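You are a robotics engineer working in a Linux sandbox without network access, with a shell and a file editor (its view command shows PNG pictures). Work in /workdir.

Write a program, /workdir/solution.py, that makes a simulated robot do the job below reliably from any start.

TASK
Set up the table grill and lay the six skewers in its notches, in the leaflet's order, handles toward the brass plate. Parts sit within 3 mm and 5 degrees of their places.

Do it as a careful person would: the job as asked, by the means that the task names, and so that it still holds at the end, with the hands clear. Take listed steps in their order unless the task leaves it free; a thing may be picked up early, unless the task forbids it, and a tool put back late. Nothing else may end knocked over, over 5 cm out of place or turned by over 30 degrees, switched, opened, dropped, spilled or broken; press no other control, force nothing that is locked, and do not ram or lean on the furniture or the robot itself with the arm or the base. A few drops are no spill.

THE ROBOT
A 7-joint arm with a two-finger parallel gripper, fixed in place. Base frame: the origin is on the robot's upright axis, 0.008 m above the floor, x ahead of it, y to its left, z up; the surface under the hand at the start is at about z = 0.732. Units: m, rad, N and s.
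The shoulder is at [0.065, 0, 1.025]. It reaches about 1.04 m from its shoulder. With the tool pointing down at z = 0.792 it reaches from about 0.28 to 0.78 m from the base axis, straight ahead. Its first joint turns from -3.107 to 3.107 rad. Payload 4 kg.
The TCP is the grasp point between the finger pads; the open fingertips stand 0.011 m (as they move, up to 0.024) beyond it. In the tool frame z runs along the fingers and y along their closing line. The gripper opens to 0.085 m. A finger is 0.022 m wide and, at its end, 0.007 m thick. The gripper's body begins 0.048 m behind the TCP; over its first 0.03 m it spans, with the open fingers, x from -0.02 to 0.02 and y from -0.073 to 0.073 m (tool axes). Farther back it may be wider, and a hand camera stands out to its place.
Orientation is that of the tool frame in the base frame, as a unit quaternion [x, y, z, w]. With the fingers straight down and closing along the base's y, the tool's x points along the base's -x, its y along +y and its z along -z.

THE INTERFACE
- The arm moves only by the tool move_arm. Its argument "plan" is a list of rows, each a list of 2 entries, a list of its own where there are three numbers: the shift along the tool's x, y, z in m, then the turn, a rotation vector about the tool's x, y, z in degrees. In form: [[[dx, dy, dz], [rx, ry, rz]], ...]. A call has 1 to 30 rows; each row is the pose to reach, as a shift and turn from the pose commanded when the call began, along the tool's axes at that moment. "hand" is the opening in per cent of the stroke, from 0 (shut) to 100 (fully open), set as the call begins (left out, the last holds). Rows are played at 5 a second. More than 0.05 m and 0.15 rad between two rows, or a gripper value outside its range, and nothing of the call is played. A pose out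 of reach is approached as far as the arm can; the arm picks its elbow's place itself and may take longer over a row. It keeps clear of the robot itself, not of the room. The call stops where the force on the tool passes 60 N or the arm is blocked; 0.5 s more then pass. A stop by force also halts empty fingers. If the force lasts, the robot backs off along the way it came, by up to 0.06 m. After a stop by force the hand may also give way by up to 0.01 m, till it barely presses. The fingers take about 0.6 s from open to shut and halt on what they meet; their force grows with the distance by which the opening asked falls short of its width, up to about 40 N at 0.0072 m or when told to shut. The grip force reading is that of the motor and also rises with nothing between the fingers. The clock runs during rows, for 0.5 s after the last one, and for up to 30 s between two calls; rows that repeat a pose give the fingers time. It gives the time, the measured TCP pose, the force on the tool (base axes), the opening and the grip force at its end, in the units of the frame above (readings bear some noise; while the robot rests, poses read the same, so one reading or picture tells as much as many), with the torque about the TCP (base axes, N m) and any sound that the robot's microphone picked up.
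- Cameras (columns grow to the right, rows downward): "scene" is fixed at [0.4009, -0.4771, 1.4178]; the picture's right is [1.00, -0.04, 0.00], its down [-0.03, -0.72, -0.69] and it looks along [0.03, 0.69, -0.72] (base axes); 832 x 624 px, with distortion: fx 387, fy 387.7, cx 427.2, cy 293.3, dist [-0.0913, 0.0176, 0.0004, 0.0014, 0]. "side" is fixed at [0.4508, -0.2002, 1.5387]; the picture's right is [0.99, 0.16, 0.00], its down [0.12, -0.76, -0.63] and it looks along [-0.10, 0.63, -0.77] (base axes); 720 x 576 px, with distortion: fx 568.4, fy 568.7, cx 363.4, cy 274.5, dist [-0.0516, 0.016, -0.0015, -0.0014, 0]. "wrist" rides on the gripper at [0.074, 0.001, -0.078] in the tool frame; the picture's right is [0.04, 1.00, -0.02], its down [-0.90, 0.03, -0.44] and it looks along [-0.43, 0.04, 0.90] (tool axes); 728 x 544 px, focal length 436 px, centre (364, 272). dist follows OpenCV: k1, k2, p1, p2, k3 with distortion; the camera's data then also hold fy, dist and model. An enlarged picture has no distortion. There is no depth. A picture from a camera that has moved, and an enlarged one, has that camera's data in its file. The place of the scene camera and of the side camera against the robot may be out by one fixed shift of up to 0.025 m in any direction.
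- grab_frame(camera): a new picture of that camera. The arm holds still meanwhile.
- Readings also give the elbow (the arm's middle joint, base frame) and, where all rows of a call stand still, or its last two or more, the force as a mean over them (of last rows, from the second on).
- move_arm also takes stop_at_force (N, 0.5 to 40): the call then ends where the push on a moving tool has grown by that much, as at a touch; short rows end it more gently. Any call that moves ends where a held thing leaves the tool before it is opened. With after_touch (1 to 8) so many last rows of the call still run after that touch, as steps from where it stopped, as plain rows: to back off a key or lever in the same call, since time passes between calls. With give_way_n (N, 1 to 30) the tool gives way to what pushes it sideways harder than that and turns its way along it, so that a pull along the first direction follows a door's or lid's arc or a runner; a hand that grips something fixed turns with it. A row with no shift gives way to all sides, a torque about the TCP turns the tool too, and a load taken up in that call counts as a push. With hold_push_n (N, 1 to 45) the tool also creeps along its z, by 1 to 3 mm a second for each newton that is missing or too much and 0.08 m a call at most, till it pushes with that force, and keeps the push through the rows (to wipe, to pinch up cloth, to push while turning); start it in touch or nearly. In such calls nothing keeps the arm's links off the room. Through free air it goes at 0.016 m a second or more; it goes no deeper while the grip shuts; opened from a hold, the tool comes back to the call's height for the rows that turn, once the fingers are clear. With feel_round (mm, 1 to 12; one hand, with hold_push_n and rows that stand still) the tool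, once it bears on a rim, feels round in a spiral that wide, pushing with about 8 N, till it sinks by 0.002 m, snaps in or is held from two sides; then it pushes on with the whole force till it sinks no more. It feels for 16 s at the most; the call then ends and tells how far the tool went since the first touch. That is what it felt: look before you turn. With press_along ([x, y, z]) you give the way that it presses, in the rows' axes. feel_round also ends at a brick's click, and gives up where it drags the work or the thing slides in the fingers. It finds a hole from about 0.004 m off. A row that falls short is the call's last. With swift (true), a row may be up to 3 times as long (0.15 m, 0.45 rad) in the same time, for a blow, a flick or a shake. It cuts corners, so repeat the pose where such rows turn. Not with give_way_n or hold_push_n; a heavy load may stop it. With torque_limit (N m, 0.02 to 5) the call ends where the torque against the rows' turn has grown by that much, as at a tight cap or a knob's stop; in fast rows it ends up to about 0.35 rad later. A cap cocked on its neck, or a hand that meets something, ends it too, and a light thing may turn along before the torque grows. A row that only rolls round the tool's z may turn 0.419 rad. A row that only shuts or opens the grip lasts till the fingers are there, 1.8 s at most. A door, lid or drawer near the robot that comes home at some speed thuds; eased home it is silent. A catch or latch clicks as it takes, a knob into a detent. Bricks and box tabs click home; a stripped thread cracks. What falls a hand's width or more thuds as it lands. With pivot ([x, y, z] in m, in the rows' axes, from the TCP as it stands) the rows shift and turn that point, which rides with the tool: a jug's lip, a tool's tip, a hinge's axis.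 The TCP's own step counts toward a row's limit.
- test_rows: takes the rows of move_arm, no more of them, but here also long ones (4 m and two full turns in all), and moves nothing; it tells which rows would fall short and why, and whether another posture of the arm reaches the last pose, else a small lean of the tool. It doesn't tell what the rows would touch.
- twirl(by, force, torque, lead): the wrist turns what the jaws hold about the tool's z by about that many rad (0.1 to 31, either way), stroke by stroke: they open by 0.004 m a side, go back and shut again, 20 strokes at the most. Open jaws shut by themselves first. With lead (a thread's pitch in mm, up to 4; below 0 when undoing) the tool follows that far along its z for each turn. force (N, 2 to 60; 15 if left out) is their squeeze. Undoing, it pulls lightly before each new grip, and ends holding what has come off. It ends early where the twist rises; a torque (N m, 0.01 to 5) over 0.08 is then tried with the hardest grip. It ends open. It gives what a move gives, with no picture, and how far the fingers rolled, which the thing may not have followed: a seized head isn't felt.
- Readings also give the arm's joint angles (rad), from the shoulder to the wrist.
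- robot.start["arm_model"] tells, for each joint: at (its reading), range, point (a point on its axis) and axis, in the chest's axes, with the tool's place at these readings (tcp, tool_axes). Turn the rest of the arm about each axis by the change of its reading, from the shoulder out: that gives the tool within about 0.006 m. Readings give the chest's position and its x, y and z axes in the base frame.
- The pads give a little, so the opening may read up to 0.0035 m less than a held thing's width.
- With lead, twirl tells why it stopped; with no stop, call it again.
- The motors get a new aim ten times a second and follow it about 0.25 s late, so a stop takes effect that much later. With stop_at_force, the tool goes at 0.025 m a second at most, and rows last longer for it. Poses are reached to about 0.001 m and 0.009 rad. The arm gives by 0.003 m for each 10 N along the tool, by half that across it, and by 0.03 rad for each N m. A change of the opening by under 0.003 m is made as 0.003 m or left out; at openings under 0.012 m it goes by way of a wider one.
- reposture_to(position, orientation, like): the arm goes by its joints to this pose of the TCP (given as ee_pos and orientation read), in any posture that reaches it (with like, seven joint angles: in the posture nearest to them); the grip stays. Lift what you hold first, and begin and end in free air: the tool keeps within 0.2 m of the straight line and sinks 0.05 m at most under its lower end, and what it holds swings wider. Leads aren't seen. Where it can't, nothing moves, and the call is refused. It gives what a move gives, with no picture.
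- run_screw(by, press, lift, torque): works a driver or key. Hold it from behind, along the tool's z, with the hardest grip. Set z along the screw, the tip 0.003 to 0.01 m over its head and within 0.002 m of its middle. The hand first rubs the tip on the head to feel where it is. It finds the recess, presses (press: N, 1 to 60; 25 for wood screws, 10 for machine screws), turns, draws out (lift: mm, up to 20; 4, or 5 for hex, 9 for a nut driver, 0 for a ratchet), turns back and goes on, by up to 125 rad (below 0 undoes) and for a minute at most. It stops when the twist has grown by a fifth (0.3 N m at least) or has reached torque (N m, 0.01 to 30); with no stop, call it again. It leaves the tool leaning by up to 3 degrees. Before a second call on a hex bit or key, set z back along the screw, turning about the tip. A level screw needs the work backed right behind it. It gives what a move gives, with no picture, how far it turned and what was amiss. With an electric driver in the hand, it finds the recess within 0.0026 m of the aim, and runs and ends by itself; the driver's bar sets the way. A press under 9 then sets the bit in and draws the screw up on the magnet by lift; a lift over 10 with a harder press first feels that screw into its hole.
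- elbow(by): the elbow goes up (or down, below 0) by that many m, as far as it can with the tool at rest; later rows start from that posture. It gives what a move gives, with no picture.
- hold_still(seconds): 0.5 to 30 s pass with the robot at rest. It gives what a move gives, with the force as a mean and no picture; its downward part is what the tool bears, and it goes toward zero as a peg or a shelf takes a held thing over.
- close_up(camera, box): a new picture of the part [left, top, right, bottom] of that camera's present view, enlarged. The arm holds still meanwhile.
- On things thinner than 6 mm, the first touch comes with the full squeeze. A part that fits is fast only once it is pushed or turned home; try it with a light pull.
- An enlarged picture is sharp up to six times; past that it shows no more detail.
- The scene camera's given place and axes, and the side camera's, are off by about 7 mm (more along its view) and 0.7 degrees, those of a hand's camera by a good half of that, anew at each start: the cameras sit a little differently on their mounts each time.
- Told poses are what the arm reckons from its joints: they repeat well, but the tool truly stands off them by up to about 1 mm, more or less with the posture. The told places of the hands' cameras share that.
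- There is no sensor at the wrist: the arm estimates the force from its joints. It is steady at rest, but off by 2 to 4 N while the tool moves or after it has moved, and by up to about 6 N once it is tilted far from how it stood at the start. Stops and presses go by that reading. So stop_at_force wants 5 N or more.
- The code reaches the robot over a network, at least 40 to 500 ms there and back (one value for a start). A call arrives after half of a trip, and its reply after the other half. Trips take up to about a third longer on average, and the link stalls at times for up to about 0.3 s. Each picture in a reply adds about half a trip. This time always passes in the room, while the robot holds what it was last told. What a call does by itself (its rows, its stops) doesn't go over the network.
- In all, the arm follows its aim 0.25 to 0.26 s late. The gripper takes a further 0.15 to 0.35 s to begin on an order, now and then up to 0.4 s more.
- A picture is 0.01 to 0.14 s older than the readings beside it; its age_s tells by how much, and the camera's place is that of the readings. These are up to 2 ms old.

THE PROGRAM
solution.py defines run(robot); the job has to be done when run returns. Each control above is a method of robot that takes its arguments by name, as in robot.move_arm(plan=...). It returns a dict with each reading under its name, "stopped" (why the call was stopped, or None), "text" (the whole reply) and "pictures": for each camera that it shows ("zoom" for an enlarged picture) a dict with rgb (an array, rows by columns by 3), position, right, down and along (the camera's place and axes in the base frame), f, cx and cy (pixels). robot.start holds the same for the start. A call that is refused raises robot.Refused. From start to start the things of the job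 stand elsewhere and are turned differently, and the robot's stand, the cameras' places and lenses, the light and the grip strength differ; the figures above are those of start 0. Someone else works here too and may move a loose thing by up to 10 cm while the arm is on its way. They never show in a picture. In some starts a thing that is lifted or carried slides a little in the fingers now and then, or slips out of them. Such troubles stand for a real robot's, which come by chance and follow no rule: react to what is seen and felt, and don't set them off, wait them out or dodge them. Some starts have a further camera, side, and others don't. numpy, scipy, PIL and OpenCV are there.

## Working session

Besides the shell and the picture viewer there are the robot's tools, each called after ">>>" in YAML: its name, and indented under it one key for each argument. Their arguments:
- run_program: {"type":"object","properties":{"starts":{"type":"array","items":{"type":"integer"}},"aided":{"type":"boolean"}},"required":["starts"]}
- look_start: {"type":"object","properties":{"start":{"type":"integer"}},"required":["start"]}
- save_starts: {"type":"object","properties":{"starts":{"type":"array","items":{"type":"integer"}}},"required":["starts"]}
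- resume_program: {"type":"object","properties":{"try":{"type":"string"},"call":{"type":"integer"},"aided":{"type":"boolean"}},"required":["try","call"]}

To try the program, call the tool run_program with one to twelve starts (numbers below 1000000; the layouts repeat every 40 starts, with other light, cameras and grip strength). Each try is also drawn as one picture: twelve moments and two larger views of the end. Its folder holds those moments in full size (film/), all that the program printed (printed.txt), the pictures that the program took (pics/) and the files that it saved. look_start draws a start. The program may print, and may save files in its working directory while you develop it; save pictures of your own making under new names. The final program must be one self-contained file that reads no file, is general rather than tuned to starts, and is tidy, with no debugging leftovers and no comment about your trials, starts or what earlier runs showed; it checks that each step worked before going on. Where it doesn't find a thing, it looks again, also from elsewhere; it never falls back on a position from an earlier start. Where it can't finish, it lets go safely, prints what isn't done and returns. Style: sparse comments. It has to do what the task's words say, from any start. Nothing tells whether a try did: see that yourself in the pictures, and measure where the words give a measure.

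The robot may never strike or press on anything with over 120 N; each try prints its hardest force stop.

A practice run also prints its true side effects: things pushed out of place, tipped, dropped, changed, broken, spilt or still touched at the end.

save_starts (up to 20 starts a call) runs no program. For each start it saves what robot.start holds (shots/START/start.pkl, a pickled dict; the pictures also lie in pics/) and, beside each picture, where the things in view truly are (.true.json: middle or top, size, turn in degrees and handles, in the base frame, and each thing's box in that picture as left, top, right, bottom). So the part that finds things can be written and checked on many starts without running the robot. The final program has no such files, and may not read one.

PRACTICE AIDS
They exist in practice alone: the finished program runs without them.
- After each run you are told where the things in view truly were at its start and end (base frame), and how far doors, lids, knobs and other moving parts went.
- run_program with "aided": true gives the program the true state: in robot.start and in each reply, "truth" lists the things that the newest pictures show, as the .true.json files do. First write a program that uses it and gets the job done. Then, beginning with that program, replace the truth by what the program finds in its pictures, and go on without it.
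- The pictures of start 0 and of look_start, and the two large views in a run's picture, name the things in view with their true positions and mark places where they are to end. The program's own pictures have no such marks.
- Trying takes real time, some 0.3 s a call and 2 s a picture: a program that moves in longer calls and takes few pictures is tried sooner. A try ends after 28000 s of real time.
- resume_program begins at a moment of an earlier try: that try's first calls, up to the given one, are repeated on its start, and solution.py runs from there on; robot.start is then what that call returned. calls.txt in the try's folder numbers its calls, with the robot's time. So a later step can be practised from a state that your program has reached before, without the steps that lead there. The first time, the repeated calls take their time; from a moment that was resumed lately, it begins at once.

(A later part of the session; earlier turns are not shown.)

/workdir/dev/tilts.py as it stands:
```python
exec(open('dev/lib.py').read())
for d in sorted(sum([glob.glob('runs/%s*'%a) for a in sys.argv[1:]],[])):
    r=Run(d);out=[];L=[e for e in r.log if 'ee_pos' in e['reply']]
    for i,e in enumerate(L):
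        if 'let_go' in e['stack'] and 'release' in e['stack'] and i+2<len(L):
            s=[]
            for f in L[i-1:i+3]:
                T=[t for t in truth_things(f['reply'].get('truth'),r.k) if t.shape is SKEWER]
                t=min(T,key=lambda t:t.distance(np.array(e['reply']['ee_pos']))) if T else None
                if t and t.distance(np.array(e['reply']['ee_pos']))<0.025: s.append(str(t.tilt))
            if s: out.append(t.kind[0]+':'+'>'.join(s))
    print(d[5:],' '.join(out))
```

>>> run_program:
  starts: [72,58,49,51,54,42,43,45]
  aided: true

```text
start 72: the program ran to its end; ended at 744 s after 178 calls; force stops 0; side effects: none; picture: runs/019_start72/film.png
truly, at the start (base frame, m): table grill middle [0.553, 0.438, 0.789], turned -66.0 degrees; charcoal basket middle [0.237, 0.554, 0.77], turned -58.0 degrees; charcoal basket middle [0.548, 0.089, 0.77], turned -156.0 degrees; notched rail middle [0.473, 0.358, 0.758], turned -65.0 degrees; notched rail middle [0.418, 0.292, 0.758], turned -76.0 degrees; mince skewer middle [0.441, 0.678, 0.76], turned 108.0 degrees; chicken skewer middle [0.411, 0.711, 0.76], turned 109.0 degrees; pepper skewer middle [0.446, 0.637, 0.76], turned 110.0 degrees; mince skewer middle [0.768, 0.154, 0.76], turned 114.0 degrees; chicken skewer middle [0.751, 0.195, 0.76], turned 121.0 degrees; pepper skewer middle [0.701, 0.246, 0.76], turned -61.0 degrees; oblong plate middle [0.442, 0.677, 0.748], turned -59.0 degrees
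truly, at the end (base frame, m): table grill middle [0.553, 0.438, 0.789], turned -66.0 degrees; charcoal basket middle [0.525, 0.497, 0.796], turned -66.0 degrees; charcoal basket middle [0.58, 0.377, 0.796], turned -66.0 degrees; notched rail middle [0.605, 0.461, 0.833], turned -66.0 degrees; notched rail middle [0.418, 0.292, 0.758], turned -76.0 degrees; mince skewer middle [0.441, 0.678, 0.76], turned 108.0 degrees; chicken skewer middle [0.411, 0.711, 0.76], turned 109.0 degrees; pepper skewer middle [0.446, 0.637, 0.76], turned 110.0 degrees; mince skewer middle [0.768, 0.154, 0.76], turned 114.0 degrees; chicken skewer middle [0.751, 0.195, 0.76], turned 121.0 degrees; pepper skewer middle [0.701, 0.246, 0.76], turned -61.0 degrees; oblong plate middle [0.737, 0.2, 0.748], turned -57.0 degrees; grill leaflet middle [0.84, 0.523, 0.877], turned -60.0 degrees
truly, parts that move: white pastry box right front ear turns from 90 (shut) to 0 (open) degrees: -0 at the start, -0 to -0 on the way, -0 at the end
rail 2: no such part was found that the hand can take.
rail 2: no such part was found that the hand can take.
Stopped: not every rail could be placed. Not done: rail 2, skewer 1 (mince), skewer 2 (chicken), skewer 3 (pepper), skewer 4 (mince), skewer 5 (chicken), skewer 6 (pepper).
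real 980 s, cpu 446 s, 178 calls

start 58: the program ran to its end; ended at 532 s after 343 calls; force stops 0; side effects: none; picture: runs/019_start58/film.png
truly, at the start (base frame, m): table grill middle [0.734, -0.097, 0.776], turned 81.0 degrees; charcoal basket middle [0.578, 0.186, 0.758], turned 128.0 degrees; charcoal basket middle [0.466, -0.362, 0.758], turned 71.0 degrees; notched rail middle [0.512, -0.041, 0.746], turned 91.0 degrees; notched rail middle [0.586, -0.087, 0.746], turned -91.0 degrees; mince skewer middle [0.772, 0.19, 0.747], turned 82.0 degrees; chicken skewer middle [0.663, -0.337, 0.747], turned -106.0 degrees; pepper skewer middle [0.761, 0.148, 0.747], turned -105.0 degrees; mince skewer middle [0.657, -0.297, 0.747], turned 79.0 degrees; chicken skewer middle [0.766, 0.23, 0.747], turned 82.0 degrees; pepper skewer middle [0.651, -0.396, 0.747], turned -101.0 degrees
truly, at the end (base frame, m): table grill middle [0.734, -0.097, 0.776], turned 81.0 degrees; charcoal basket middle [0.744, -0.031, 0.784], turned 81.0 degrees; charcoal basket middle [0.724, -0.16, 0.784], turned 81.0 degrees; notched rail middle [0.678, -0.087, 0.82], turned -99.0 degrees; notched rail middle [0.79, -0.105, 0.82], turned 81.0 degrees; mince skewer middle [0.762, -0.081, 0.825], turned 81.0 degrees; chicken skewer middle [0.751, -0.159, 0.825], turned 81.0 degrees; pepper skewer middle [0.756, -0.12, 0.825], turned 81.0 degrees; mince skewer middle [0.744, -0.199, 0.825], turned 81.0 degrees; chicken skewer middle [0.769, -0.042, 0.825], turned 81.0 degrees; pepper skewer middle [0.774, -0.003, 0.825], turned 81.0 degrees; grill leaflet middle [0.977, -0.209, 0.866], turned -104.0 degrees; oblong plate middle [0.672, -0.347, 0.736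], turned -105.0 degrees
basket 2: it slipped out of the fingers.
basket 2: it slipped out of the fingers.
The grill is set up and the six skewers lie in its notches.
real 615 s, cpu 34 s, 343 calls

start 49: the program ran to its end; ended at 521 s after 352 calls; force stops 0; side effects: none; picture: runs/019_start49/film.png
truly, at the start (base frame, m): table grill middle [0.555, 0.145, 0.786], turned 60.0 degrees; charcoal basket middle [0.336, 0.41, 0.769], turned 94.0 degrees; charcoal basket middle [0.361, -0.214, 0.769], turned -72.0 degrees; notched rail middle [0.302, 0.206, 0.758], turned -83.0 degrees; notched rail middle [0.389, 0.097, 0.758], turned -103.0 degrees; mince skewer middle [0.518, 0.392, 0.76], turned 88.0 degrees; chicken skewer middle [0.528, -0.123, 0.76], turned 108.0 degrees; pepper skewer middle [0.495, 0.435, 0.76], turned 97.0 degrees; mince skewer middle [0.556, -0.153, 0.76], turned 108.0 degrees; chicken skewer middle [0.517, 0.488, 0.76], turned 90.0 degrees; pepper skewer middle [0.521, -0.072, 0.76], turned -66.0 degrees; oblong plate middle [0.541, -0.107, 0.749], turned -72.0 degrees; crescent pastry middle [0.602, -0.272, 0.761], turned -78.0 degrees; grill leaflet middle [0.796, 0.267, 0.878], turned -83.0 degrees
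truly, at the end (base frame, m): table grill middle [0.555, 0.145, 0.786], turned 60.0 degrees; charcoal basket middle [0.585, 0.199, 0.793], turned 60.0 degrees; charcoal basket middle [0.524, 0.093, 0.793], turned -120.0 degrees; notched rail middle [0.508, 0.171, 0.827], turned -120.0 degrees; notched rail middle [0.6, 0.119, 0.827], turned -120.0 degrees; mince skewer middle [0.583, 0.149, 0.832], turned 60.0 degrees; chicken skewer middle [0.547, 0.084, 0.832], turned 60.0 degrees; pepper skewer middle [0.621, 0.213, 0.832], turned 60.0 degrees; mince skewer middle [0.528, 0.053, 0.832], turned 60.0 degrees; chicken skewer middle [0.603, 0.181, 0.832], turned 60.0 degrees; pepper skewer middle [0.564, 0.117, 0.832], turned 60.0 degrees; oblong plate middle [0.541, -0.107, 0.749], turned -72.0 degrees; grill leaflet middle [0.796, 0.267, 0.878], turned -83.0 degrees
rail 1: it cannot be set down as it is held.
The grill is set up and the six skewers lie in its notches.
real 651 s, cpu 43 s, 352 calls

start 51: the program ran to its end; ended at 567 s after 378 calls; force stops 0; side effects: none; picture: runs/019_start51/film.png
truly, at the start (base frame, m): table grill middle [0.468, 0.567, 0.78], turned -22.0 degrees; charcoal basket middle [0.108, 0.581, 0.763], turned -48.0 degrees; charcoal basket middle [0.557, 0.196, 0.763], turned 145.0 degrees; notched rail middle [0.366, 0.464, 0.752], turned -31.0 degrees; notched rail middle [0.342, 0.363, 0.752], turned 146.0 degrees; mince skewer middle [0.653, 0.347, 0.753], turned 142.0 degrees; chicken skewer middle [0.276, 0.701, 0.753], turned 141.0 degrees; pepper skewer middle [0.31, 0.66, 0.753], turned -25.0 degrees; mince skewer middle [0.618, 0.393, 0.753], turned -45.0 degrees; chicken skewer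 middle [0.697, 0.338, 0.753], turned -44.0 degrees; pepper skewer middle [0.245, 0.731, 0.753], turned 147.0 degrees; oblong plate middle [0.278, 0.713, 0.742], turned -38.0 degrees
truly, at the end (base frame, m): table grill middle [0.468, 0.567, 0.78], turned -22.0 degrees; charcoal basket middle [0.41, 0.592, 0.788], turned -23.0 degrees; charcoal basket middle [0.526, 0.544, 0.788], turned 158.0 degrees; notched rail middle [0.488, 0.617, 0.823], turned 158.0 degrees; notched rail middle [0.448, 0.517, 0.823], turned 158.0 degrees; mince skewer middle [0.476, 0.537, 0.827], turned -22.0 degrees; chicken skewer middle [0.406, 0.567, 0.827], turned 158.0 degrees; pepper skewer middle [0.441, 0.552, 0.827], turned -22.0 degrees; mince skewer middle [0.37, 0.58, 0.827], turned -22.0 degrees; chicken skewer middle [0.512, 0.524, 0.827], turned -22.0 degrees; pepper skewer middle [0.547, 0.509, 0.827], turned -23.0 degrees; oblong plate middle [0.278, 0.713, 0.742], turned -38.0 degrees; grill leaflet middle [0.62, 0.774, 0.872], turned -44.0 degrees
skewer 2 (chicken): it slipped out of the fingers.
skewer 2 (chicken): the fingers met something.
skewer 2 (chicken): the fingers met something.
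The grill is set up and the six skewers lie in its notches.
real 655 s, cpu 44 s, 377 calls

start 54: the program ran to its end; ended at 504 s after 322 calls; force stops 0; side effects: none; picture: runs/019_start54/film.png
truly, at the start (base frame, m): table grill middle [0.403, 0.607, 0.781], turned -62.0 degrees; charcoal basket middle [0.082, 0.579, 0.762], turned -44.0 degrees; charcoal basket middle [0.465, 0.265, 0.762], turned -34.0 degrees; notched rail middle [0.24, 0.425, 0.75], turned -55.0 degrees; notched rail middle [0.264, 0.498, 0.75], turned -46.0 degrees; mince skewer middle [0.614, 0.418, 0.752], turned -7.0 degrees; chicken skewer middle [0.548, 0.418, 0.752], turned -6.0 degrees; pepper skewer middle [0.104, 0.771, 0.752], turned 146.0 degrees; mince skewer middle [0.156, 0.752, 0.752], turned 134.0 degrees; chicken skewer middle [0.659, 0.433, 0.752], turned 179.0 degrees; pepper skewer middle [0.172, 0.71, 0.752], turned 131.0 degrees; oblong plate middle [0.148, 0.759, 0.74], turned -36.0 degrees
truly, at the end (base frame, m): table grill middle [0.403, 0.607, 0.781], turned -62.0 degrees; charcoal basket middle [0.372, 0.664, 0.789], turned -62.0 degrees; charcoal basket middle [0.434, 0.549, 0.789], turned -62.0 degrees; notched rail middle [0.352, 0.579, 0.826], turned -62.0 degrees; notched rail middle [0.453, 0.634, 0.826], turned -62.0 degrees; mince skewer middle [0.39, 0.576, 0.83], turned -62.0 degrees; chicken skewer middle [0.352, 0.648, 0.83], turned -62.0 degrees; pepper skewer middle [0.426, 0.505, 0.83], turned -62.0 degrees; mince skewer middle [0.328, 0.68, 0.83], turned -62.0 degrees; chicken skewer middle [0.408, 0.541, 0.83], turned -62.0 degrees; pepper skewer middle [0.371, 0.611, 0.83], turned -62.0 degrees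; oblong plate middle [0.148, 0.759, 0.74], turned -36.0 degrees; grill leaflet middle [0.604, 0.754, 0.87], turned -36.0 degrees
skewer 1 (mince): it slipped out of the fingers.
The grill is set up and the six skewers lie in its notches.
real 599 s, cpu 41 s, 321 calls

start 42: the program ran to its end; ended at 521 s after 355 calls; force stops 0; side effects: none; picture: runs/019_start42/film.png
truly, at the start (base frame, m): table grill middle [0.494, 0.422, 0.788], turned -72.0 degrees; charcoal basket middle [0.159, 0.517, 0.77], turned -40.0 degrees; charcoal basket middle [0.49, 0.037, 0.77], turned 22.0 degrees; notched rail middle [0.317, 0.216, 0.758], turned -59.0 degrees; notched rail middle [0.345, 0.296, 0.758], turned -67.0 degrees; mince skewer middle [0.651, 0.196, 0.76], turned -76.0 degrees; chicken skewer middle [0.286, 0.697, 0.76], turned 132.0 degrees; pepper skewer middle [0.336, 0.6, 0.76], turned 115.0 degrees; mince skewer middle [0.646, 0.142, 0.76], turned 115.0 degrees; chicken skewer middle [0.628, 0.237, 0.76], turned -68.0 degrees; pepper skewer middle [0.308, 0.646, 0.76], turned -52.0 degrees
truly, at the end (base frame, m): table grill middle [0.494, 0.422, 0.788], turned -72.0 degrees; charcoal basket middle [0.475, 0.483, 0.795], turned -72.0 degrees; charcoal basket middle [0.514, 0.362, 0.795], turned 108.0 degrees; notched rail middle [0.442, 0.405, 0.831], turned -72.0 degrees; notched rail middle [0.547, 0.44, 0.831], turned -72.0 degrees; mince skewer middle [0.44, 0.506, 0.835], turned -72.0 degrees; chicken skewer middle [0.49, 0.359, 0.835], turned -72.0 degrees; pepper skewer middle [0.465, 0.433, 0.835], turned -72.0 degrees; mince skewer middle [0.478, 0.396, 0.835], turned -72.0 degrees; chicken skewer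 middle [0.453, 0.469, 0.835], turned -72.0 degrees; pepper skewer middle [0.501, 0.322, 0.835], turned -71.0 degrees; grill leaflet middle [0.636, 0.599, 0.878], turned -58.0 degrees; oblong plate middle [0.326, 0.647, 0.748], turned -58.0 degrees; oblong plate middle [0.636, 0.198, 0.748], turned -71.0 degrees
truly, parts that move: white pastry box inner wall turns from 90 (shut) to 0 (open) degrees: 0 at the start, 0 to 0 on the way, 0 at the end
skewer 6 (pepper): it slipped out of the fingers.
skewer 6 (pepper): it slipped out of the fingers.
The grill is set up and the six skewers lie in its notches.
real 629 s, cpu 30 s, 355 calls

start 43: the program ran to its end; ended at 458 s after 307 calls; force stops 0; side effects: none; picture: runs/019_start43/film.png
truly, at the start (base frame, m): table grill middle [0.541, 0.469, 0.774], turned -61.0 degrees; charcoal basket middle [0.187, 0.527, 0.757], turned 158.0 degrees; charcoal basket middle [0.459, 0.157, 0.757], turned -131.0 degrees; notched rail middle [0.302, 0.33, 0.746], turned -56.0 degrees; notched rail middle [0.392, 0.385, 0.746], turned -76.0 degrees; mince skewer middle [0.618, 0.255, 0.747], turned 119.0 degrees; chicken skewer middle [0.673, 0.172, 0.747], turned -62.0 degrees; pepper skewer middle [0.282, 0.69, 0.747], turned 136.0 degrees; mince skewer middle [0.388, 0.622, 0.747], turned -59.0 degrees; chicken skewer middle [0.338, 0.666, 0.747], turned 142.0 degrees; pepper skewer middle [0.646, 0.214, 0.747], turned 108.0 degrees; triangle pastry middle [0.678, 0.017, 0.747], turned -73.0 degrees; round biscuit middle [0.749, 0.022, 0.747], turned -85.0 degrees; long blue dish middle [0.749, 0.022, 0.738], turned -85.0 degrees; white pastry box right front ear middle [0.768, -0.105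, 0.735], turned to -0.0 degrees (shut 90.0, open 0.0); white pastry box right side middle [0.749, -0.211, 0.735], turned to -0.0 degrees (shut 90.0, open 0.0)
truly, at the end (base frame, m): table grill middle [0.541, 0.469, 0.774], turned -61.0 degrees; charcoal basket middle [0.512, 0.523, 0.781], turned 119.0 degrees; charcoal basket middle [0.57, 0.416, 0.781], turned -61.0 degrees; notched rail middle [0.495, 0.444, 0.815], turned -61.0 degrees; notched rail middle [0.587, 0.495, 0.815], turned -61.0 degrees; mince skewer middle [0.529, 0.442, 0.819], turned -61.0 degrees; chicken skewer middle [0.547, 0.41, 0.819], turned -61.0 degrees; pepper skewer middle [0.565, 0.377, 0.819], turned -61.0 degrees; mince skewer middle [0.475, 0.539, 0.819], turned -61.0 degrees; chicken skewer middle [0.493, 0.507, 0.819], turned -61.0 degrees; pepper skewer middle [0.512, 0.475, 0.819], turned -61.0 degrees; grill leaflet middle [0.717, 0.627, 0.866], turned -55.0 degrees; oblong plate middle [0.342, 0.655, 0.736], turned -49.0 degrees; oblong plate middle [0.662, 0.228, 0.736], turned -60.0 degrees
truly, parts that move: white pastry box right front ear turns from 90 (shut) to 0 (open) degrees: -0 at the start, -0 to -0 on the way, -0 at the end; white pastry box right side turns from 90 (shut) to 0 (open) degrees: -0 at the start, -0 to -0 on the way, -0 at the end
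The grill is set up and the six skewers lie in its notches.
real 576 s, cpu 43 s, 307 calls

start 45: the program ran to its end; ended at 474 s after 292 calls; force stops 0; side effects: none; picture: runs/019_start45/film.png
truly, at the start (base frame, m): table grill middle [0.478, 0.402, 0.777], turned 131.0 degrees; charcoal basket middle [0.111, 0.473, 0.76], turned -137.0 degrees; charcoal basket middle [0.446, 0.067, 0.76], turned -160.0 degrees; notched rail middle [0.26, 0.251, 0.748], turned 136.0 degrees; notched rail middle [0.397, 0.293, 0.748], turned -37.0 degrees; mince skewer middle [0.625, 0.197, 0.75], turned -35.0 degrees; chicken skewer middle [0.642, 0.155, 0.75], turned 141.0 degrees; pepper skewer middle [0.323, 0.559, 0.75], turned 149.0 degrees; mince skewer middle [0.246, 0.627, 0.75], turned 155.0 degrees; chicken skewer middle [0.293, 0.609, 0.75], turned -39.0 degrees; pepper skewer middle [0.575, 0.203, 0.75], turned -45.0 degrees
truly, at the end (base frame, m): table grill middle [0.478, 0.402, 0.777], turned 131.0 degrees; charcoal basket middle [0.438, 0.449, 0.784], turned 131.0 degrees; charcoal basket middle [0.519, 0.356, 0.784], turned -49.0 degrees; notched rail middle [0.438, 0.366, 0.819], turned 131.0 degrees; notched rail middle [0.519, 0.436, 0.819], turned 131.0 degrees; mince skewer middle [0.559, 0.346, 0.823], turned 131.0 degrees; chicken skewer middle [0.534, 0.375, 0.823], turned 131.0 degrees; pepper skewer middle [0.436, 0.488, 0.823], turned 131.0 degrees; mince skewer middle [0.485, 0.431, 0.823], turned 131.0 degrees; chicken skewer middle [0.461, 0.46, 0.823], turned 131.0 degrees; pepper skewer middle [0.509, 0.403, 0.823], turned 131.0 degrees; grill leaflet middle [0.691, 0.53, 0.869], turned -50.0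 degrees; oblong plate middle [0.625, 0.189, 0.739], turned -34.0 degrees; oblong plate middle [0.294, 0.6, 0.739], turned -39.0 degrees
The grill is set up and the six skewers lie in its notches.
real 569 s, cpu 28 s, 292 calls
```

```bash
cd /workdir && python dev/sum.py 019; python dev/tilts.py 019
```

```text
019_start42 OK   1.1 0.9 1.0 0.6 -0.5 +0.4 +0.6 +1.4 +1.4 +0.3 | 355 calls 520s
   low: still 0.61 hand 0.72 chk 0.81 grill 0.82 | grip m1 c2 p2 m1 c2 p8 p13 p3
     [123] STOP row 5: force aske [carry, lower, move, play]
     [296] TROUBLE it slipped out of the fingers
     [320] TROUBLE it slipped out of the fingers
019_start43 OK   0.8 0.4 0.8 0.3 -0.7 -0.3 +1.0 +0.1 +0.5 +0.4 | 307 calls 458s
   low: still 0.60 hand 0.75 chk 0.76 grill 0.81 | grip m1 c4 p3 m1 c2 p1
019_start45 OK   0.9 0.7 1.1 1.2 1.8 -0.7 -0.2 -0.4 -1.3 -0.8 | 292 calls 474s
   low: still 0.62 hand 0.68 chk 0.75 grill 0.84 | grip m2 c2 p2 m1 c4 p3
019_start49 OK   1.2 1.2 1.3 0.9 +1.5 +0.3 +1.9 +1.3 -0.2 +0.0 | 352 calls 521s
   low: still 0.40 hand 0.61 chk 0.65 grill 0.71 | grip m1 c3 p1 m1 c2 p2
     [42] STOP row 20: force ask [carry, lower, move, play]
     [62] SLID? 0.72 0.7
     [67] STOP row 19: force ask [carry, lower, move, play]
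     [71] SLID? 0.69 0.92
     [94] SLID? 0.64 0.52
     [101] STOP row 6: force aske [carry, lower, move, play]
     [102] SLID? 0.61 0.52
     [106] SLID? 0.72 0.43
     [111] STOP row 6: force aske [carry, lower, move, play]
     [112] SLID? 0.65 0.74
     [116] SLID? 0.67 0.81
     [121] TROUBLE it cannot be set down as it is held
019_start51 FAIL 1.5 0.8 0.8 0.8 -0.8 +0.8! +0.1 -0.5 +1.0 +0.4 | 377 calls 567s
   low: still 0.60 hand 0.68 chk 0.84 grill 0.90 | grip m1 c4 c3 p5 m0 c2 p6
     [0] REFUSED reposture_to it found no way there; nothing moved
     [179] TROUBLE it slipped out of the fingers
     [192] STOP row 9: force aske [take, approach, move, play]
     [194] TROUBLE the fingers met something
     [226] STOP row 11: force ask [take, approach, move, play]
     [228] TROUBLE the fingers met something
019_start54 FAIL 1.3 0.5 0.5 1.0 -5.5! +0.3 -0.6 -0.5 -1.4 -2.7 | 321 calls 504s
   low: still 0.60 hand 0.71 chk 0.71 grill 0.79 | grip m4 m3 c1 p2 m1 c1 p2
     [0] REFUSED reposture_to it found no way there; nothing moved
     [37] SLID? 0.59 0.82
     [154] TROUBLE it slipped out of the fingers
     [173] SLID? 0.4 0.8
019_start58 OK   1.5 1.5 1.3 0.9 -0.4 -1.1 +0.0 +0.2 -0.7 +0.4 | 343 calls 532s
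   low: still 0.56 hand 0.70 chk 0.84 grill 0.87 | grip m0 c2 p3 m1 c1 p3
     [68] TROUBLE it slipped out of the fingers
     [93] TROUBLE it slipped out of the fingers
019_start42 m:1>9>9>9 c:0>9>9>9 p:0>9>9>9 m:0>10>9>9 c:0>9>9>9 p:0>10>9>9
019_start43 m:1>2>2>2 c:0>11>10>10 p:0>11>10>10 m:0>9>10>10 c:1>10>10>10 p:1>5>5>5
019_start45 m:0>9>10>10 c:0>10>10>10 p:0>2>2>2 m:0>10>10>10 c:0>10>10>10 p:0>10>10>10
019_start49 m:0>2>2>2 c:0>6>6>6 p:0>9>9>9 m:0>9>9>9 c:0>1>1>1 p:0>9>9>9
019_start51 m:0>10>10>10 p:90 c:90>90>90>90 c:90>100>100>100 p:13>10>10>10 m:0>10>10>10 c:0>10>10>10 p:12>10>10>10
019_start54 m:1>2>1>1 c:0>9>9>9 p:0>9>9>9 m:0>9>9>9 c:0>9>9>9 p:0>1>9>9
019_start58 m:1>10>9>9 c:0>9>9>9 p:0>9>9>9 m:0>9>9>9 c:0>9>9>9 p:0>9>9>9
019_start72 Traceback (most recent call last):
  File "/workdir/dev/sum.py", line 31, in <module>
    print(d[5:],score(S,r.k) if T else '','| %d calls %.0fs'%(r.log[-1]['n'],[e['reply']['clock'] for e in r.log if 'clock' in e['reply']][-1]))
                ~~~~~^^^^^^^
  File "/workdir/dev/sum.py", line 7, in score
    P=[(t['name'],apply(G,t['centre'])*1e3,t['yaw']-g['yaw']) for t in T if 'centre' in t]
                                           ~^^^^^^^
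KeyError: 'yaw'
```

```bash
cd /workdir && ls && wc -l src/*.py && cat src/00_head.py src/10_shapes.py src/20_vision.py
```

```text
dev
old
pics
runs
shots
solution.py
src
start0
view
   76 src/00_head.py
  146 src/10_shapes.py
  213 src/20_vision.py
  134 src/30_detect.py
  178 src/40_arm.py
  291 src/50_scene.py
  103 src/60_grasp.py
  161 src/65_transfer.py
  139 src/70_job.py
 1441 total
"""Set up the table grill: two baskets, two rails, then six skewers in the leaflet's order."""
import contextlib
import functools
import itertools
from collections import namedtuple

import cv2
import numpy as np
from scipy import fft, ndimage
from scipy.optimize import least_squares
from scipy.sparse import coo_matrix
from scipy.sparse.csgraph import connected_components
from scipy.spatial.transform import Rotation

MM = 0.001
DEG = np.pi / 180
UP = np.array([0.0, 0.0, 1.0])


class Trouble(Exception):
    """A step did not work out."""


# ---------------------------------------------------------------- poses (4 x 4 matrices)

def wrap(angle):
    return (angle + np.pi) % (2 * np.pi) - np.pi


def unit(v):
    return v / np.maximum(np.linalg.norm(v, axis=-1, keepdims=True), 1e-12)


def heading(angle):
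    return np.array([np.cos(angle), np.sin(angle), 0.0])


def frame(shift=(0, 0, 0), turn=(0, 0, 0), pivot=(0, 0, 0)):
    axes = Rotation.from_rotvec(turn).as_matrix()
    pose = np.zeros(axes.shape[:-2] + (4, 4)) + np.eye(4)
    pose[..., :3, :3], pose[..., :3, 3] = axes, np.add(shift, pivot) - axes @ pivot
    return pose


def inverse(pose):
    return np.linalg.inv(pose)


def apply(pose, points):
    return np.asarray(points, float) @ pose[:3, :3].T + pose[:3, 3]


def turn_of(pose):
    return Rotation.from_matrix(pose[:3, :3]).as_rotvec()


def yaw_of(pose):
    return np.arctan2(pose[1, 0], pose[0, 0])


def raised(pose, height):
    return frame(UP * height) @ pose


def drawn_back(tool, distance):
    return tool @ frame(-UP * distance)


def apart(a, b):
    """Distance and angle between two poses."""
    step = inverse(a) @ b
    return np.linalg.norm(step[:3, 3]), np.linalg.norm(turn_of(step))


HALF_TURN = frame(turn=UP * np.pi)


# ---------------------------------------------------------------- the parts, in mm at nominal size

RIM, FLOOR, PIN_TOP = 74.7, 26.0, 86.2
PIN_X, PIN_Y, BAY_X = 121.7, 56.9, 65.7
RAIL_TOP, NOTCH_FLOOR, NOTCH_PITCH = 26.0, 16.0, 40.0
BASKET_RIM, TAB_TOP = 26.2, 49.7
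FOOD_R, HANDLE_R, ROD_R, PLATE_FLOOR, PLATE_RIM = 10.5, 5.9, 1.6, 4.3, 6.3
NOTCHES = (np.arange(6) - 2.5) * NOTCH_PITCH


def edge(a, b, count, weight=1.0, ridge=0, radius=0.0, lip=0.0):
    """Samples on a straight edge, on the outline of a rod of some radius, or on the lip of a rod's end."""
    a, b = np.array(a, float), np.array(b, float)
    along = (np.arange(count)[:, None] + 0.5) / count
    return np.c_[a + along * (b - a), np.tile([*unit(b - a), weight, ridge, radius, lip], (count, 1))]


def arc(centre, radius, degrees, weight=1.0):
    return np.array([[*(centre + radius * heading(a * DEG)), *heading((a + 90) * DEG), weight, 0, 0, 0]
                     for a in degrees])


def mirrored(edges):
    return np.vstack([np.vstack(edges) * [x, y, 1, x, y, 1, 1, 1, 1, 1] for x in (1, -1) for y in (1, -1)])


class Shape:
    """Edges seen from above, boxes of known tone (x0, x1, half width, sign) and solid boxes."""

    def __init__(self, name, edges, levels, tone, patches, solids, turns):
        self.name, self.levels, self.tone, self.patches, self.turns = name, levels, tone, patches, turns
        self.points, self.tangents = edges[:, :3] * MM, edges[:, 3:6]
        self.weights, self.ridge = edges[:, 6], edges[:, 7] > 0
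        self.radius, self.lip = edges[:, 8] * MM, edges[:, 9] * MM
        self.solids = np.array(solids, float) * MM


def grill_shape(rails=()):
    """The grill, with a rail on its rim at each of these y."""
    edges = mirrored([edge((0, 63.5, RIM), (132, 63.5, RIM), 20), edge((134.3, 32, RIM), (134.3, 62, RIM), 8),
                      edge((134.3, 0, RIM), (134.3, 28, RIM), 4, 0.3), edge((0, 50.1, RIM), (126, 50.1, RIM), 12, 0.5),
                      edge((128.7, 0, RIM), (128.7, 48, RIM), 8, 0.5), edge((149.4, 0, 66), (149.4, 28, 66), 6),
                      edge((140, 29.8, 66), (148, 29.8, 66), 2),
                      arc(np.array([PIN_X, PIN_Y, PIN_TOP - 0.5]), 2.9, range(0, 360, 45), 0.5)])
    for y in rails:
        edges = np.vstack([edges[np.abs(edges[:, 1] - y) > 8], rail_edges() + np.r_[0, y, RIM, np.zeros(7)]])
    return Shape("grill", edges, (RIM, 66, RIM + RAIL_TOP)[:2 + bool(rails)], "dark",
                 [(-130, 130, 60, 1), (-150, 150, 85, -1)],
                 [((-134, -64, 0), (134, 64, FLOOR)), ((-134, 50, 0), (134, 64, RIM)), ((-134, -64, 0), (134, -50, RIM)),
                  ((128, -64, 0), (134, 64, RIM)), ((-134, -64, 0), (-128, 64, RIM)),
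                  ((134, -30, 55), (150, 30, 67)), ((-150, -30, 55), (-134, 30, 67))], 180)


def basket_shape():
    edges = [edge((46.9, 0, BASKET_RIM), (46.9, 55, BASKET_RIM), 12, ridge=1),
             edge((0, 59.9, BASKET_RIM), (42, 59.9, BASKET_RIM), 10, ridge=1),
             edge((12, 0, TAB_TOP - 1), (12, 5, TAB_TOP - 1), 2, 0.4),
             edge((0, 7, TAB_TOP - 1), (10, 7, TAB_TOP - 1), 3, 0.4)]
    return Shape("basket", mirrored(edges), (BASKET_RIM, TAB_TOP - 1), "dark",
                 [(-43, 43, 56, 1), (-65, 65, 78, -1)],
                 [((-48, -61, 0), (48, 61, 28)), ((-12, -7, 0), (12, 7, 50))], 180)


def rail_edges():
    top, low = RAIL_TOP, NOTCH_FLOOR
    edges = [arc(np.array([PIN_X, 0, low]), 3.5, range(15, 150, 30)), edge((131, 0, low), (131, 6, low), 3, 1.5),
             edge((119, 7, low), (130, 7, low), 3)]
    for i in range(4):
        a = max(0.0, (i - 0.5) * NOTCH_PITCH + 5.8)
        b = min(113.0, (i + 0.5) * NOTCH_PITCH - 5.8)
        edges += [edge((a + 0.5, 7, top), (b - 0.5, 7, top), int((b - a) / 4.5))]
        edges += [edge((x, 0, top), (x, 6, top), 2) for x in (a, b) if x]
    return mirrored(edges)


def rail_shape():
    return Shape("rail", rail_edges(), (RAIL_TOP, NOTCH_FLOOR), "grey", [(-113, 113, 6, 1), (-113, 113, 16, -1)],
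                 [((-131, -7, 0), (131, 7, RAIL_TOP))], 180)


def fallen_rail_shape():
    """A rail on its side: the origin is its middle, and the teeth point along y."""
    notch = [(-5.8, 13), (-2.1, 8), (-2.1, 3), (2.1, 3), (2.1, 8), (5.8, 13)]
    half = [(0, 13), *[(x + dx, y) for x in NOTCHES[3:] for dx, y in notch],
            (113, 13), (114.5, 3), (131, 3), (131, -13), (0, -13)]
    edges = [edge((side * x0, y0, 7), (side * x1, y1, 7), int(np.ceil(np.hypot((x1 - x0) / 9, (y1 - y0) / 4))))
             for (x0, y0), (x1, y1) in zip(half, half[1:]) for side in (1, -1)]
    return Shape("rail", np.vstack(edges), (7,), "grey", [(-113, 113, 12, 1), (-113, 113, 22, -1)],
                 [((-131, -13, -7), (131, 13, 7))], 360)


def skewer_shape():
    """The origin is the middle of the food; x runs from the handle to the tip."""
    edges = []
    for a, b, radius, count, weight in ((-120, -88, HANDLE_R, 10, 1), (-73, -43, ROD_R, 6, 0.6),
                                        (-34, 34, FOOD_R, 16, 0.6), (43, 68, ROD_R, 5, 0.5)):
        edges += [edge((a, 0, 0), (b, 0, 0), count, weight, radius=side * radius) for side in (1, -1)]
    edges += [edge((-127, -2.5, 0), (-127, 2.5, 0), 4, 1.5, lip=2.5)]
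    for side in (1, -1):
        edges += [edge((-76.9, side * 1.6, 0), (-76.9, side * 3.2, 0), 2, 1.5, lip=-2)]
        edges += [edge((38.6 * end, side * 2.5, 0), (38.6 * end, side * 5.5, 0), 2, lip=-6 * end) for end in (1, -1)]
    return Shape("skewer", np.vstack(edges), (0,), "food", [(-36, 36, 8, 1), (-50, 50, 19, -1)],
                 [((-39, -11, -11), (39, 11, 11)), ((-126, -6, -6), (-76, 6, 6)), ((-76, -2, -2), (76, 2, 2))], 360)


def leaflet_shape():
    """The leaflet's drawing of the finished grill from above, with the whole sheet as its solid."""
    edges = [mirrored([edge((0, 63.5, 0), (132, 63.5, 0), 14), edge((134.3, 32, 0), (134.3, 62, 0), 5),
                       edge((149.4, 0, 0), (149.4, 28, 0), 5)])]
    for x in NOTCHES:
        edges += [edge((x + side * HANDLE_R, -122, 0), (x + side * HANDLE_R, -86, 0), 5) for side in (1, -1)]
        edges += [edge((x + side * FOOD_R, -32, 0), (x + side * FOOD_R, 32, 0), 5, 0.5) for side in (1, -1)]
    return Shape("leaflet", np.vstack(edges), (0,), "food", [(-110, 110, 35, 1), (-150, 150, 60, -1)],
                 [((-860, -190, -100), (200, 590, 0))], 360)


GRILL, LEAFLET = grill_shape(), leaflet_shape()
BASKET, RAIL, FALLEN_RAIL, SKEWER = basket_shape(), rail_shape(), fallen_rail_shape(), skewer_shape()


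class Thing:
    def __init__(self, shape, pose, scale, support=0.0, seen=0.0, kind=None):
        self.shape, self.pose, self.scale = shape, pose, scale
        self.support, self.seen, self.kind = support, seen, kind or shape.name

    @property
    def place(self):
        return self.pose[:3, 3]

    def at(self, pose):
        return Thing(self.shape, pose, self.scale, self.support, self.seen, self.kind)

    def point(self, millimetres):
        return apply(self.pose, np.asarray(millimetres) * MM * self.scale)

    def boxes(self):
        return [apply(self.pose, np.array(list(itertools.product(*box.T))) * self.scale) for box in self.shape.solids]

    def distance(self, points):
        """How far points are from this thing's solid boxes; negative inside."""
        local = apply(inverse(self.pose), points)[..., None, :]
        low, high = self.shape.solids[:, 0] * self.scale, self.shape.solids[:, 1] * self.scale
        gap = np.maximum(low - local, local - high)
        return (np.linalg.norm(np.maximum(gap, 0), axis=-1) + np.minimum(gap.max(-1), 0)).min(-1)


# ---------------------------------------------------------------- pictures

STROKE = 0.085


def fingertip(opening):
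    """How far the fingertips stand beyond the TCP."""
    return np.sqrt(0.0575 ** 2 - (opening / 2 - 0.0056) ** 2) - 0.033


def finger_hulls(opening):
    """Corners of the convex pieces of both fingers, in tool axes."""
    half, tip = opening / 2, fingertip(opening)
    pad = [(0.012, half - 0.0005, tip + 0.001), (0.012, half + 0.009, tip + 0.001),
           (0.012, half - 0.0005, tip - 0.04), (0.012, half + 0.016, tip - 0.04)]
    knuckle = [(0.014, half + 0.002, tip - 0.036), (0.014, half + 0.018, tip - 0.034),
               (0.015, half + 0.033, tip - 0.047), (0.015, 0.063 + half / 4, -0.062 - half / 2),
               (0.021, half + 0.001, tip - 0.042), (0.021, 0.004, -0.08)]
    return [np.array([(sx * x, sy * y, z) for x, y, z in piece for sx in (1, -1)])
            for piece in (pad, knuckle) for sy in (1, -1)]


def sample(image, pixels):
    flat = np.nan_to_num(pixels.reshape(len(pixels), -1, 2)).clip(-1e4, 1e4).astype(np.float32)
    values = cv2.remap(image, flat, None, cv2.INTER_LINEAR, borderMode=cv2.BORDER_REPLICATE)
    return values.reshape(pixels.shape[:-1] + image.shape[2:])


def camera_pose(picture):
    axes = np.column_stack([picture["right"], picture["down"], picture["along"]])
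    return frame(picture["position"], Rotation.from_matrix(axes).as_rotvec())


class View:
    """A wrist picture. Its tones are log brightness, red over green, and green over blue."""

    def __init__(self, picture, tool, opening, correction):
        self.rgb, self.told_f = np.asarray(picture["rgb"]), picture["f"]
        self.centre = np.array([picture["cx"], picture["cy"]]) - 0.5
        self.told, self.tool, self.opening = camera_pose(picture), tool, opening
        logs = np.log(self.rgb.astype(np.float32) + 12)
        self.tones = logs @ np.float32([[1 / 3, 1, 0], [1 / 3, -1, 1], [1 / 3, 0, -1]])
        self.correct(correction)

    def correct(self, correction):
        error = np.zeros(7) if correction is None else correction
        self.pose, self.f = self.told @ frame(error[:3], error[3:6]), self.told_f * (1 + error[6])
        self.clear = np.zeros(self.rgb.shape[:2], np.float32)
        self.clear[4:-4, 4:-4] = 1
        for hull in finger_hulls(self.opening):
            self.hide(apply(self.tool, hull), 45 if correction is None else 7)

    def hide(self, corners, border=7):
        outline = cv2.convexHull(self.project(corners).clip(-5000, 5000).astype(np.int32))
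        cv2.fillConvexPoly(self.clear, outline, 0)
        cv2.polylines(self.clear, [outline], True, 0, border)

    def project(self, points):
        local = (points - self.pose[:3, 3]) @ self.pose[:3, :3]
        return local[..., :2] / np.maximum(local[..., 2:], 0.005) * self.f + self.centre

    def rays(self, pixels):
        return unit(np.c_[(pixels - self.centre) / self.f, np.ones(len(pixels))] @ self.pose[:3, :3].T)

    def shows(self, points):
        return sample(self.clear, self.project(points)) > 0.99


def landmarks(view):
    keys, codes = cv2.SIFT_create(2000, 3, 0.015, 10, 1.6, True).detectAndCompute(
        cv2.cvtColor(view.rgb, cv2.COLOR_RGB2GRAY), view.clear.astype(np.uint8))
    if len(keys) < 3:
        return np.zeros((0, 2)), np.zeros((0, 128))
    return np.array([key.pt for key in keys]), np.sqrt(codes / codes.sum(1, keepdims=True))


def link_landmarks(views, marks, tolerance):
    """Landmarks seen in three views or more: the track, view and pixel of each sighting."""
    first = np.cumsum([0] + [len(pixels) for pixels, _ in marks])
    rays = [view.rays(pixels) for view, (pixels, _) in zip(views, marks)]
    links = [np.zeros((2, 0), int)]
    for i, j in itertools.combinations(np.flatnonzero(np.diff(first)), 2):
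        base = views[j].pose[:3, 3] - views[i].pose[:3, 3]
        alike = (marks[i][1] @ marks[j][1].T) * (np.abs(unit(np.cross(base, rays[i])) @ rays[j].T) < tolerance)
        best, top = alike.argmax(1), np.partition(alike, -2, axis=1)
        a = np.flatnonzero((alike.argmax(0)[best] == np.arange(len(best))) & (top[:, -1] > 0.88)
                           & (1 - top[:, -1] < 0.7 * (1 - top[:, -2])))
        b = best[a]
        across = np.cross(rays[i][a], rays[j][b])
        depth = (np.cross(base, rays[j][b]) * across).sum(1) / ((across ** 2).sum(1) + 1e-12)
        near = (depth > 0.15) & (depth < 1.2)
        links.append(np.array([a[near] + first[i], b[near] + first[j]]))
    links = np.hstack(links)
    count, track = connected_components(coo_matrix((np.ones(links.shape[1]), tuple(links)), (first[-1],) * 2), False)
    which = np.repeat(np.arange(len(views)), np.diff(first))
    table = np.zeros((count, len(views)), int)
    np.add.at(table, (track, which), 1)
    good = ((table.max(1) == 1) & (table.sum(1) >= 3))[track]
    return track[good], which[good], np.vstack([pixels for pixels, _ in marks])[good]


def adjust_bundle(views, track, which, pixels, correction, spreads):
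    told = np.array([view.told for view in views])

    def triangulate(x):
        slopes = (pixels - views[0].centre) / (views[0].told_f * (1 + x[6]))
        cameras = (told @ frame(x[:3], x[3:6]))[which]
        axes, eye = cameras[:, :3, :3], cameras[:, :3, 3]
        ray = unit(np.einsum("nij,nj->ni", axes, np.c_[slopes, np.ones(len(slopes))]))
        weight = np.ones(len(ray))
        for _ in range(2):
            flat = (np.eye(3) - ray[:, :, None] * ray[:, None, :]) * weight[:, None, None]
            left, right = np.zeros((track.max() + 1, 3, 3)), np.zeros((track.max() + 1, 3, 1))
            np.add.at(left, track, flat)
            np.add.at(right, track, flat @ eye[..., None])
            points = np.linalg.solve(left + 1e-9 * np.eye(3), right)[..., 0]
            weight = 1 / ((points[track] - eye) ** 2).sum(1)
        local = np.einsum("nij,ni->nj", axes, points[track] - eye)
        return points, (local[:, :2] / local[:, 2:] - slopes) * views[0].told_f

    for spread in spreads:
        kept, track = np.unique(track, return_inverse=True)
        if len(kept) < 20:
            raise Trouble("too few landmarks to calibrate the hand camera")
        correction = least_squares(lambda x: triangulate(x)[1].ravel(), correction, loss="cauchy",
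                                   f_scale=spread, x_scale=MM, max_nfev=15).x
        points, errors = triangulate(correction)
        worst = np.zeros(len(points))
        np.maximum.at(worst, track, np.linalg.norm(errors, axis=1))
        keep = worst[track] < 3 * spread
        track, which, pixels = track[keep], which[keep], pixels[keep]
    return correction, points[worst < 1]


def calibrate(views):
    """The camera's error (shift, turn, focal length) that makes all views agree, and the landmarks' places."""
    marks, correction = [landmarks(view) for view in views], np.zeros(7)
    for tolerance, spreads in ((0.08, (4, 1, 0.5)), (0.006, (0.6, 0.4, 0.4))):
        correction, points = adjust_bundle(views, *link_landmarks(views, marks, tolerance), correction, spreads)
        for view in views:
            view.correct(correction)
    return correction, points


# ---------------------------------------------------------------- fitting a shape to the edges in pictures

EDGE_GAIN = {"skewer": (0.6, 1.5, 1.5)}
LEEWAY_UNITS = np.array([MM, MM, MM, DEG, DEG, DEG, 0.01])


def outline(view, thing, poses):
    """The edge samples of a thing at each of these poses: their places, pixels and directions in the picture."""
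    shape, eye, axes = thing.shape, view.pose[:3, 3], poses[..., :3, :3].swapaxes(-1, -2)
    points, tangents = shape.points * thing.scale @ axes + poses[..., None, :3, 3], shape.tangents @ axes
    if shape.radius.any():
        facing = np.sign(((eye - points) * axes[..., :1, :]).sum(-1, keepdims=True))
        points += thing.scale * (unit(np.cross(tangents, points - eye)) * shape.radius[:, None]
                                 + facing * axes[..., 2:, :] * shape.lip[:, None])
    pixels = view.project(points)
    return points, pixels, unit(view.project(points + tangents * MM) - pixels)


def match_edges(view, thing, reach):
    """For each edge sample: its place, the picture's normal there, how far off the edge is, how clear it is."""
    shape, eye = thing.shape, view.pose[:3, 3]
    points, pixels, along = outline(view, thing, thing.pose)
    normal = along[:, ::-1] * [1, -1]
    per_pixel = np.maximum((points - eye) @ view.pose[:3, 2], 0.03) / view.f
    shown = sample(view.clear, pixels) > 0.99
    span = np.clip(reach / per_pixel, 1.5, 40)[:, None]
    steps = np.arange(-2 * int(span.max()) - 10, 2 * int(span.max()) + 11) / 2
    line = pixels[:, None] + steps[:, None] * normal[:, None]
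    profile = np.mean([sample(view.tones, line + along[:, None] * side) for side in (-2, -1, 0, 1, 2)], axis=0)
    slope = ndimage.gaussian_filter1d(profile, 1.7, axis=1, order=1) * EDGE_GAIN.get(shape.name, (1, 1.3, 1.3))
    strength = 2 * np.linalg.norm(slope, axis=2)
    if shape.ridge.any():
        width = np.clip(1.6 * MM / np.median(per_pixel), 2, 8)
        bright = profile[shape.ridge, :, 0]
        crest = ndimage.gaussian_filter1d(bright, width, axis=1) - ndimage.gaussian_filter1d(bright, 1.6 * width, axis=1)
        strength[shape.ridge] = np.maximum(crest, 0)
    peak = (strength >= np.roll(strength, 1, 1)) & (strength > np.roll(strength, -1, 1)) & (np.abs(steps) <= span)
    merit = (peak & (sample(view.clear, line) > 0.99)) * strength / (strength + 0.08) * np.exp(-0.8 * (steps / span) ** 2)
    rows, best = np.arange(len(points)), merit.argmax(1).clip(1, len(steps) - 2)
    a, b, c = (strength[rows, best + i] for i in (-1, 0, 1))
    offset = (steps[best] + np.clip(0.25 * (a - c) / np.minimum(a - 2 * b + c, -1e-9), -0.5, 0.5)) * per_pixel
    clarity = b * b / (b * b + 0.03 ** 2) * (merit[rows, best] > 0) * shown
    direction = np.c_[normal, -((pixels - view.centre) * normal).sum(1) / view.f] @ view.pose[:3, :3].T
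    return points, direction, offset, clarity, shown, np.hypot(0.5 * per_pixel, 0.25 * MM)


def fit(views, guess, leeway, reach=4 * MM, pivot=(0, 0, 0)):
    """Refine a thing's pose. Leeway: its x, y, z (mm), turns about them (degrees) and size (per cent)."""
    leeway = np.maximum(leeway * LEEWAY_UNITS, 1e-7)
    thing, change, weights = guess.at(guess.pose), np.zeros(7), guess.shape.weights
    for span in [reach, *np.geomspace(reach, MM, 5)]:
        matches = [match_edges(view, thing, span) for view in views]
        points, direction, offset, clarity, shown, noise = (np.concatenate(part) for part in zip(*matches))
        local, direction = apply(inverse(thing.pose), points), direction @ thing.pose[:3, :3]
        jacobian = np.c_[direction, np.cross(local - pivot, direction), (local * direction).sum(1)]
        share, step = np.tile(weights, len(views)), np.zeros(7)
        for soft in (span, span / 2, span / 4, span / 4):
            miss = offset - jacobian @ step
            weight = 0.25 * share * clarity / noise ** 2 / (1 + miss ** 2 / (soft ** 2 + noise ** 2)) ** 2
            step = np.linalg.solve(jacobian.T @ (jacobian * weight[:, None]) + np.diag(leeway ** -2),
                                   jacobian.T @ (weight * offset) - change / leeway ** 2)
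        change += step
        thing.pose, thing.scale = thing.pose @ frame(step[:3], step[3:6], pivot), thing.scale * (1 + step[6])
    agree = clarity * np.exp(-0.5 * ((offset - jacobian @ step) / (2 * noise)) ** 2)
    thing.support = (share * agree).sum() / max((share * shown).sum(), 1e-9)
    thing.seen = (weights * shown.reshape(len(views), -1).any(0)).sum() / weights.sum()
    return thing
```

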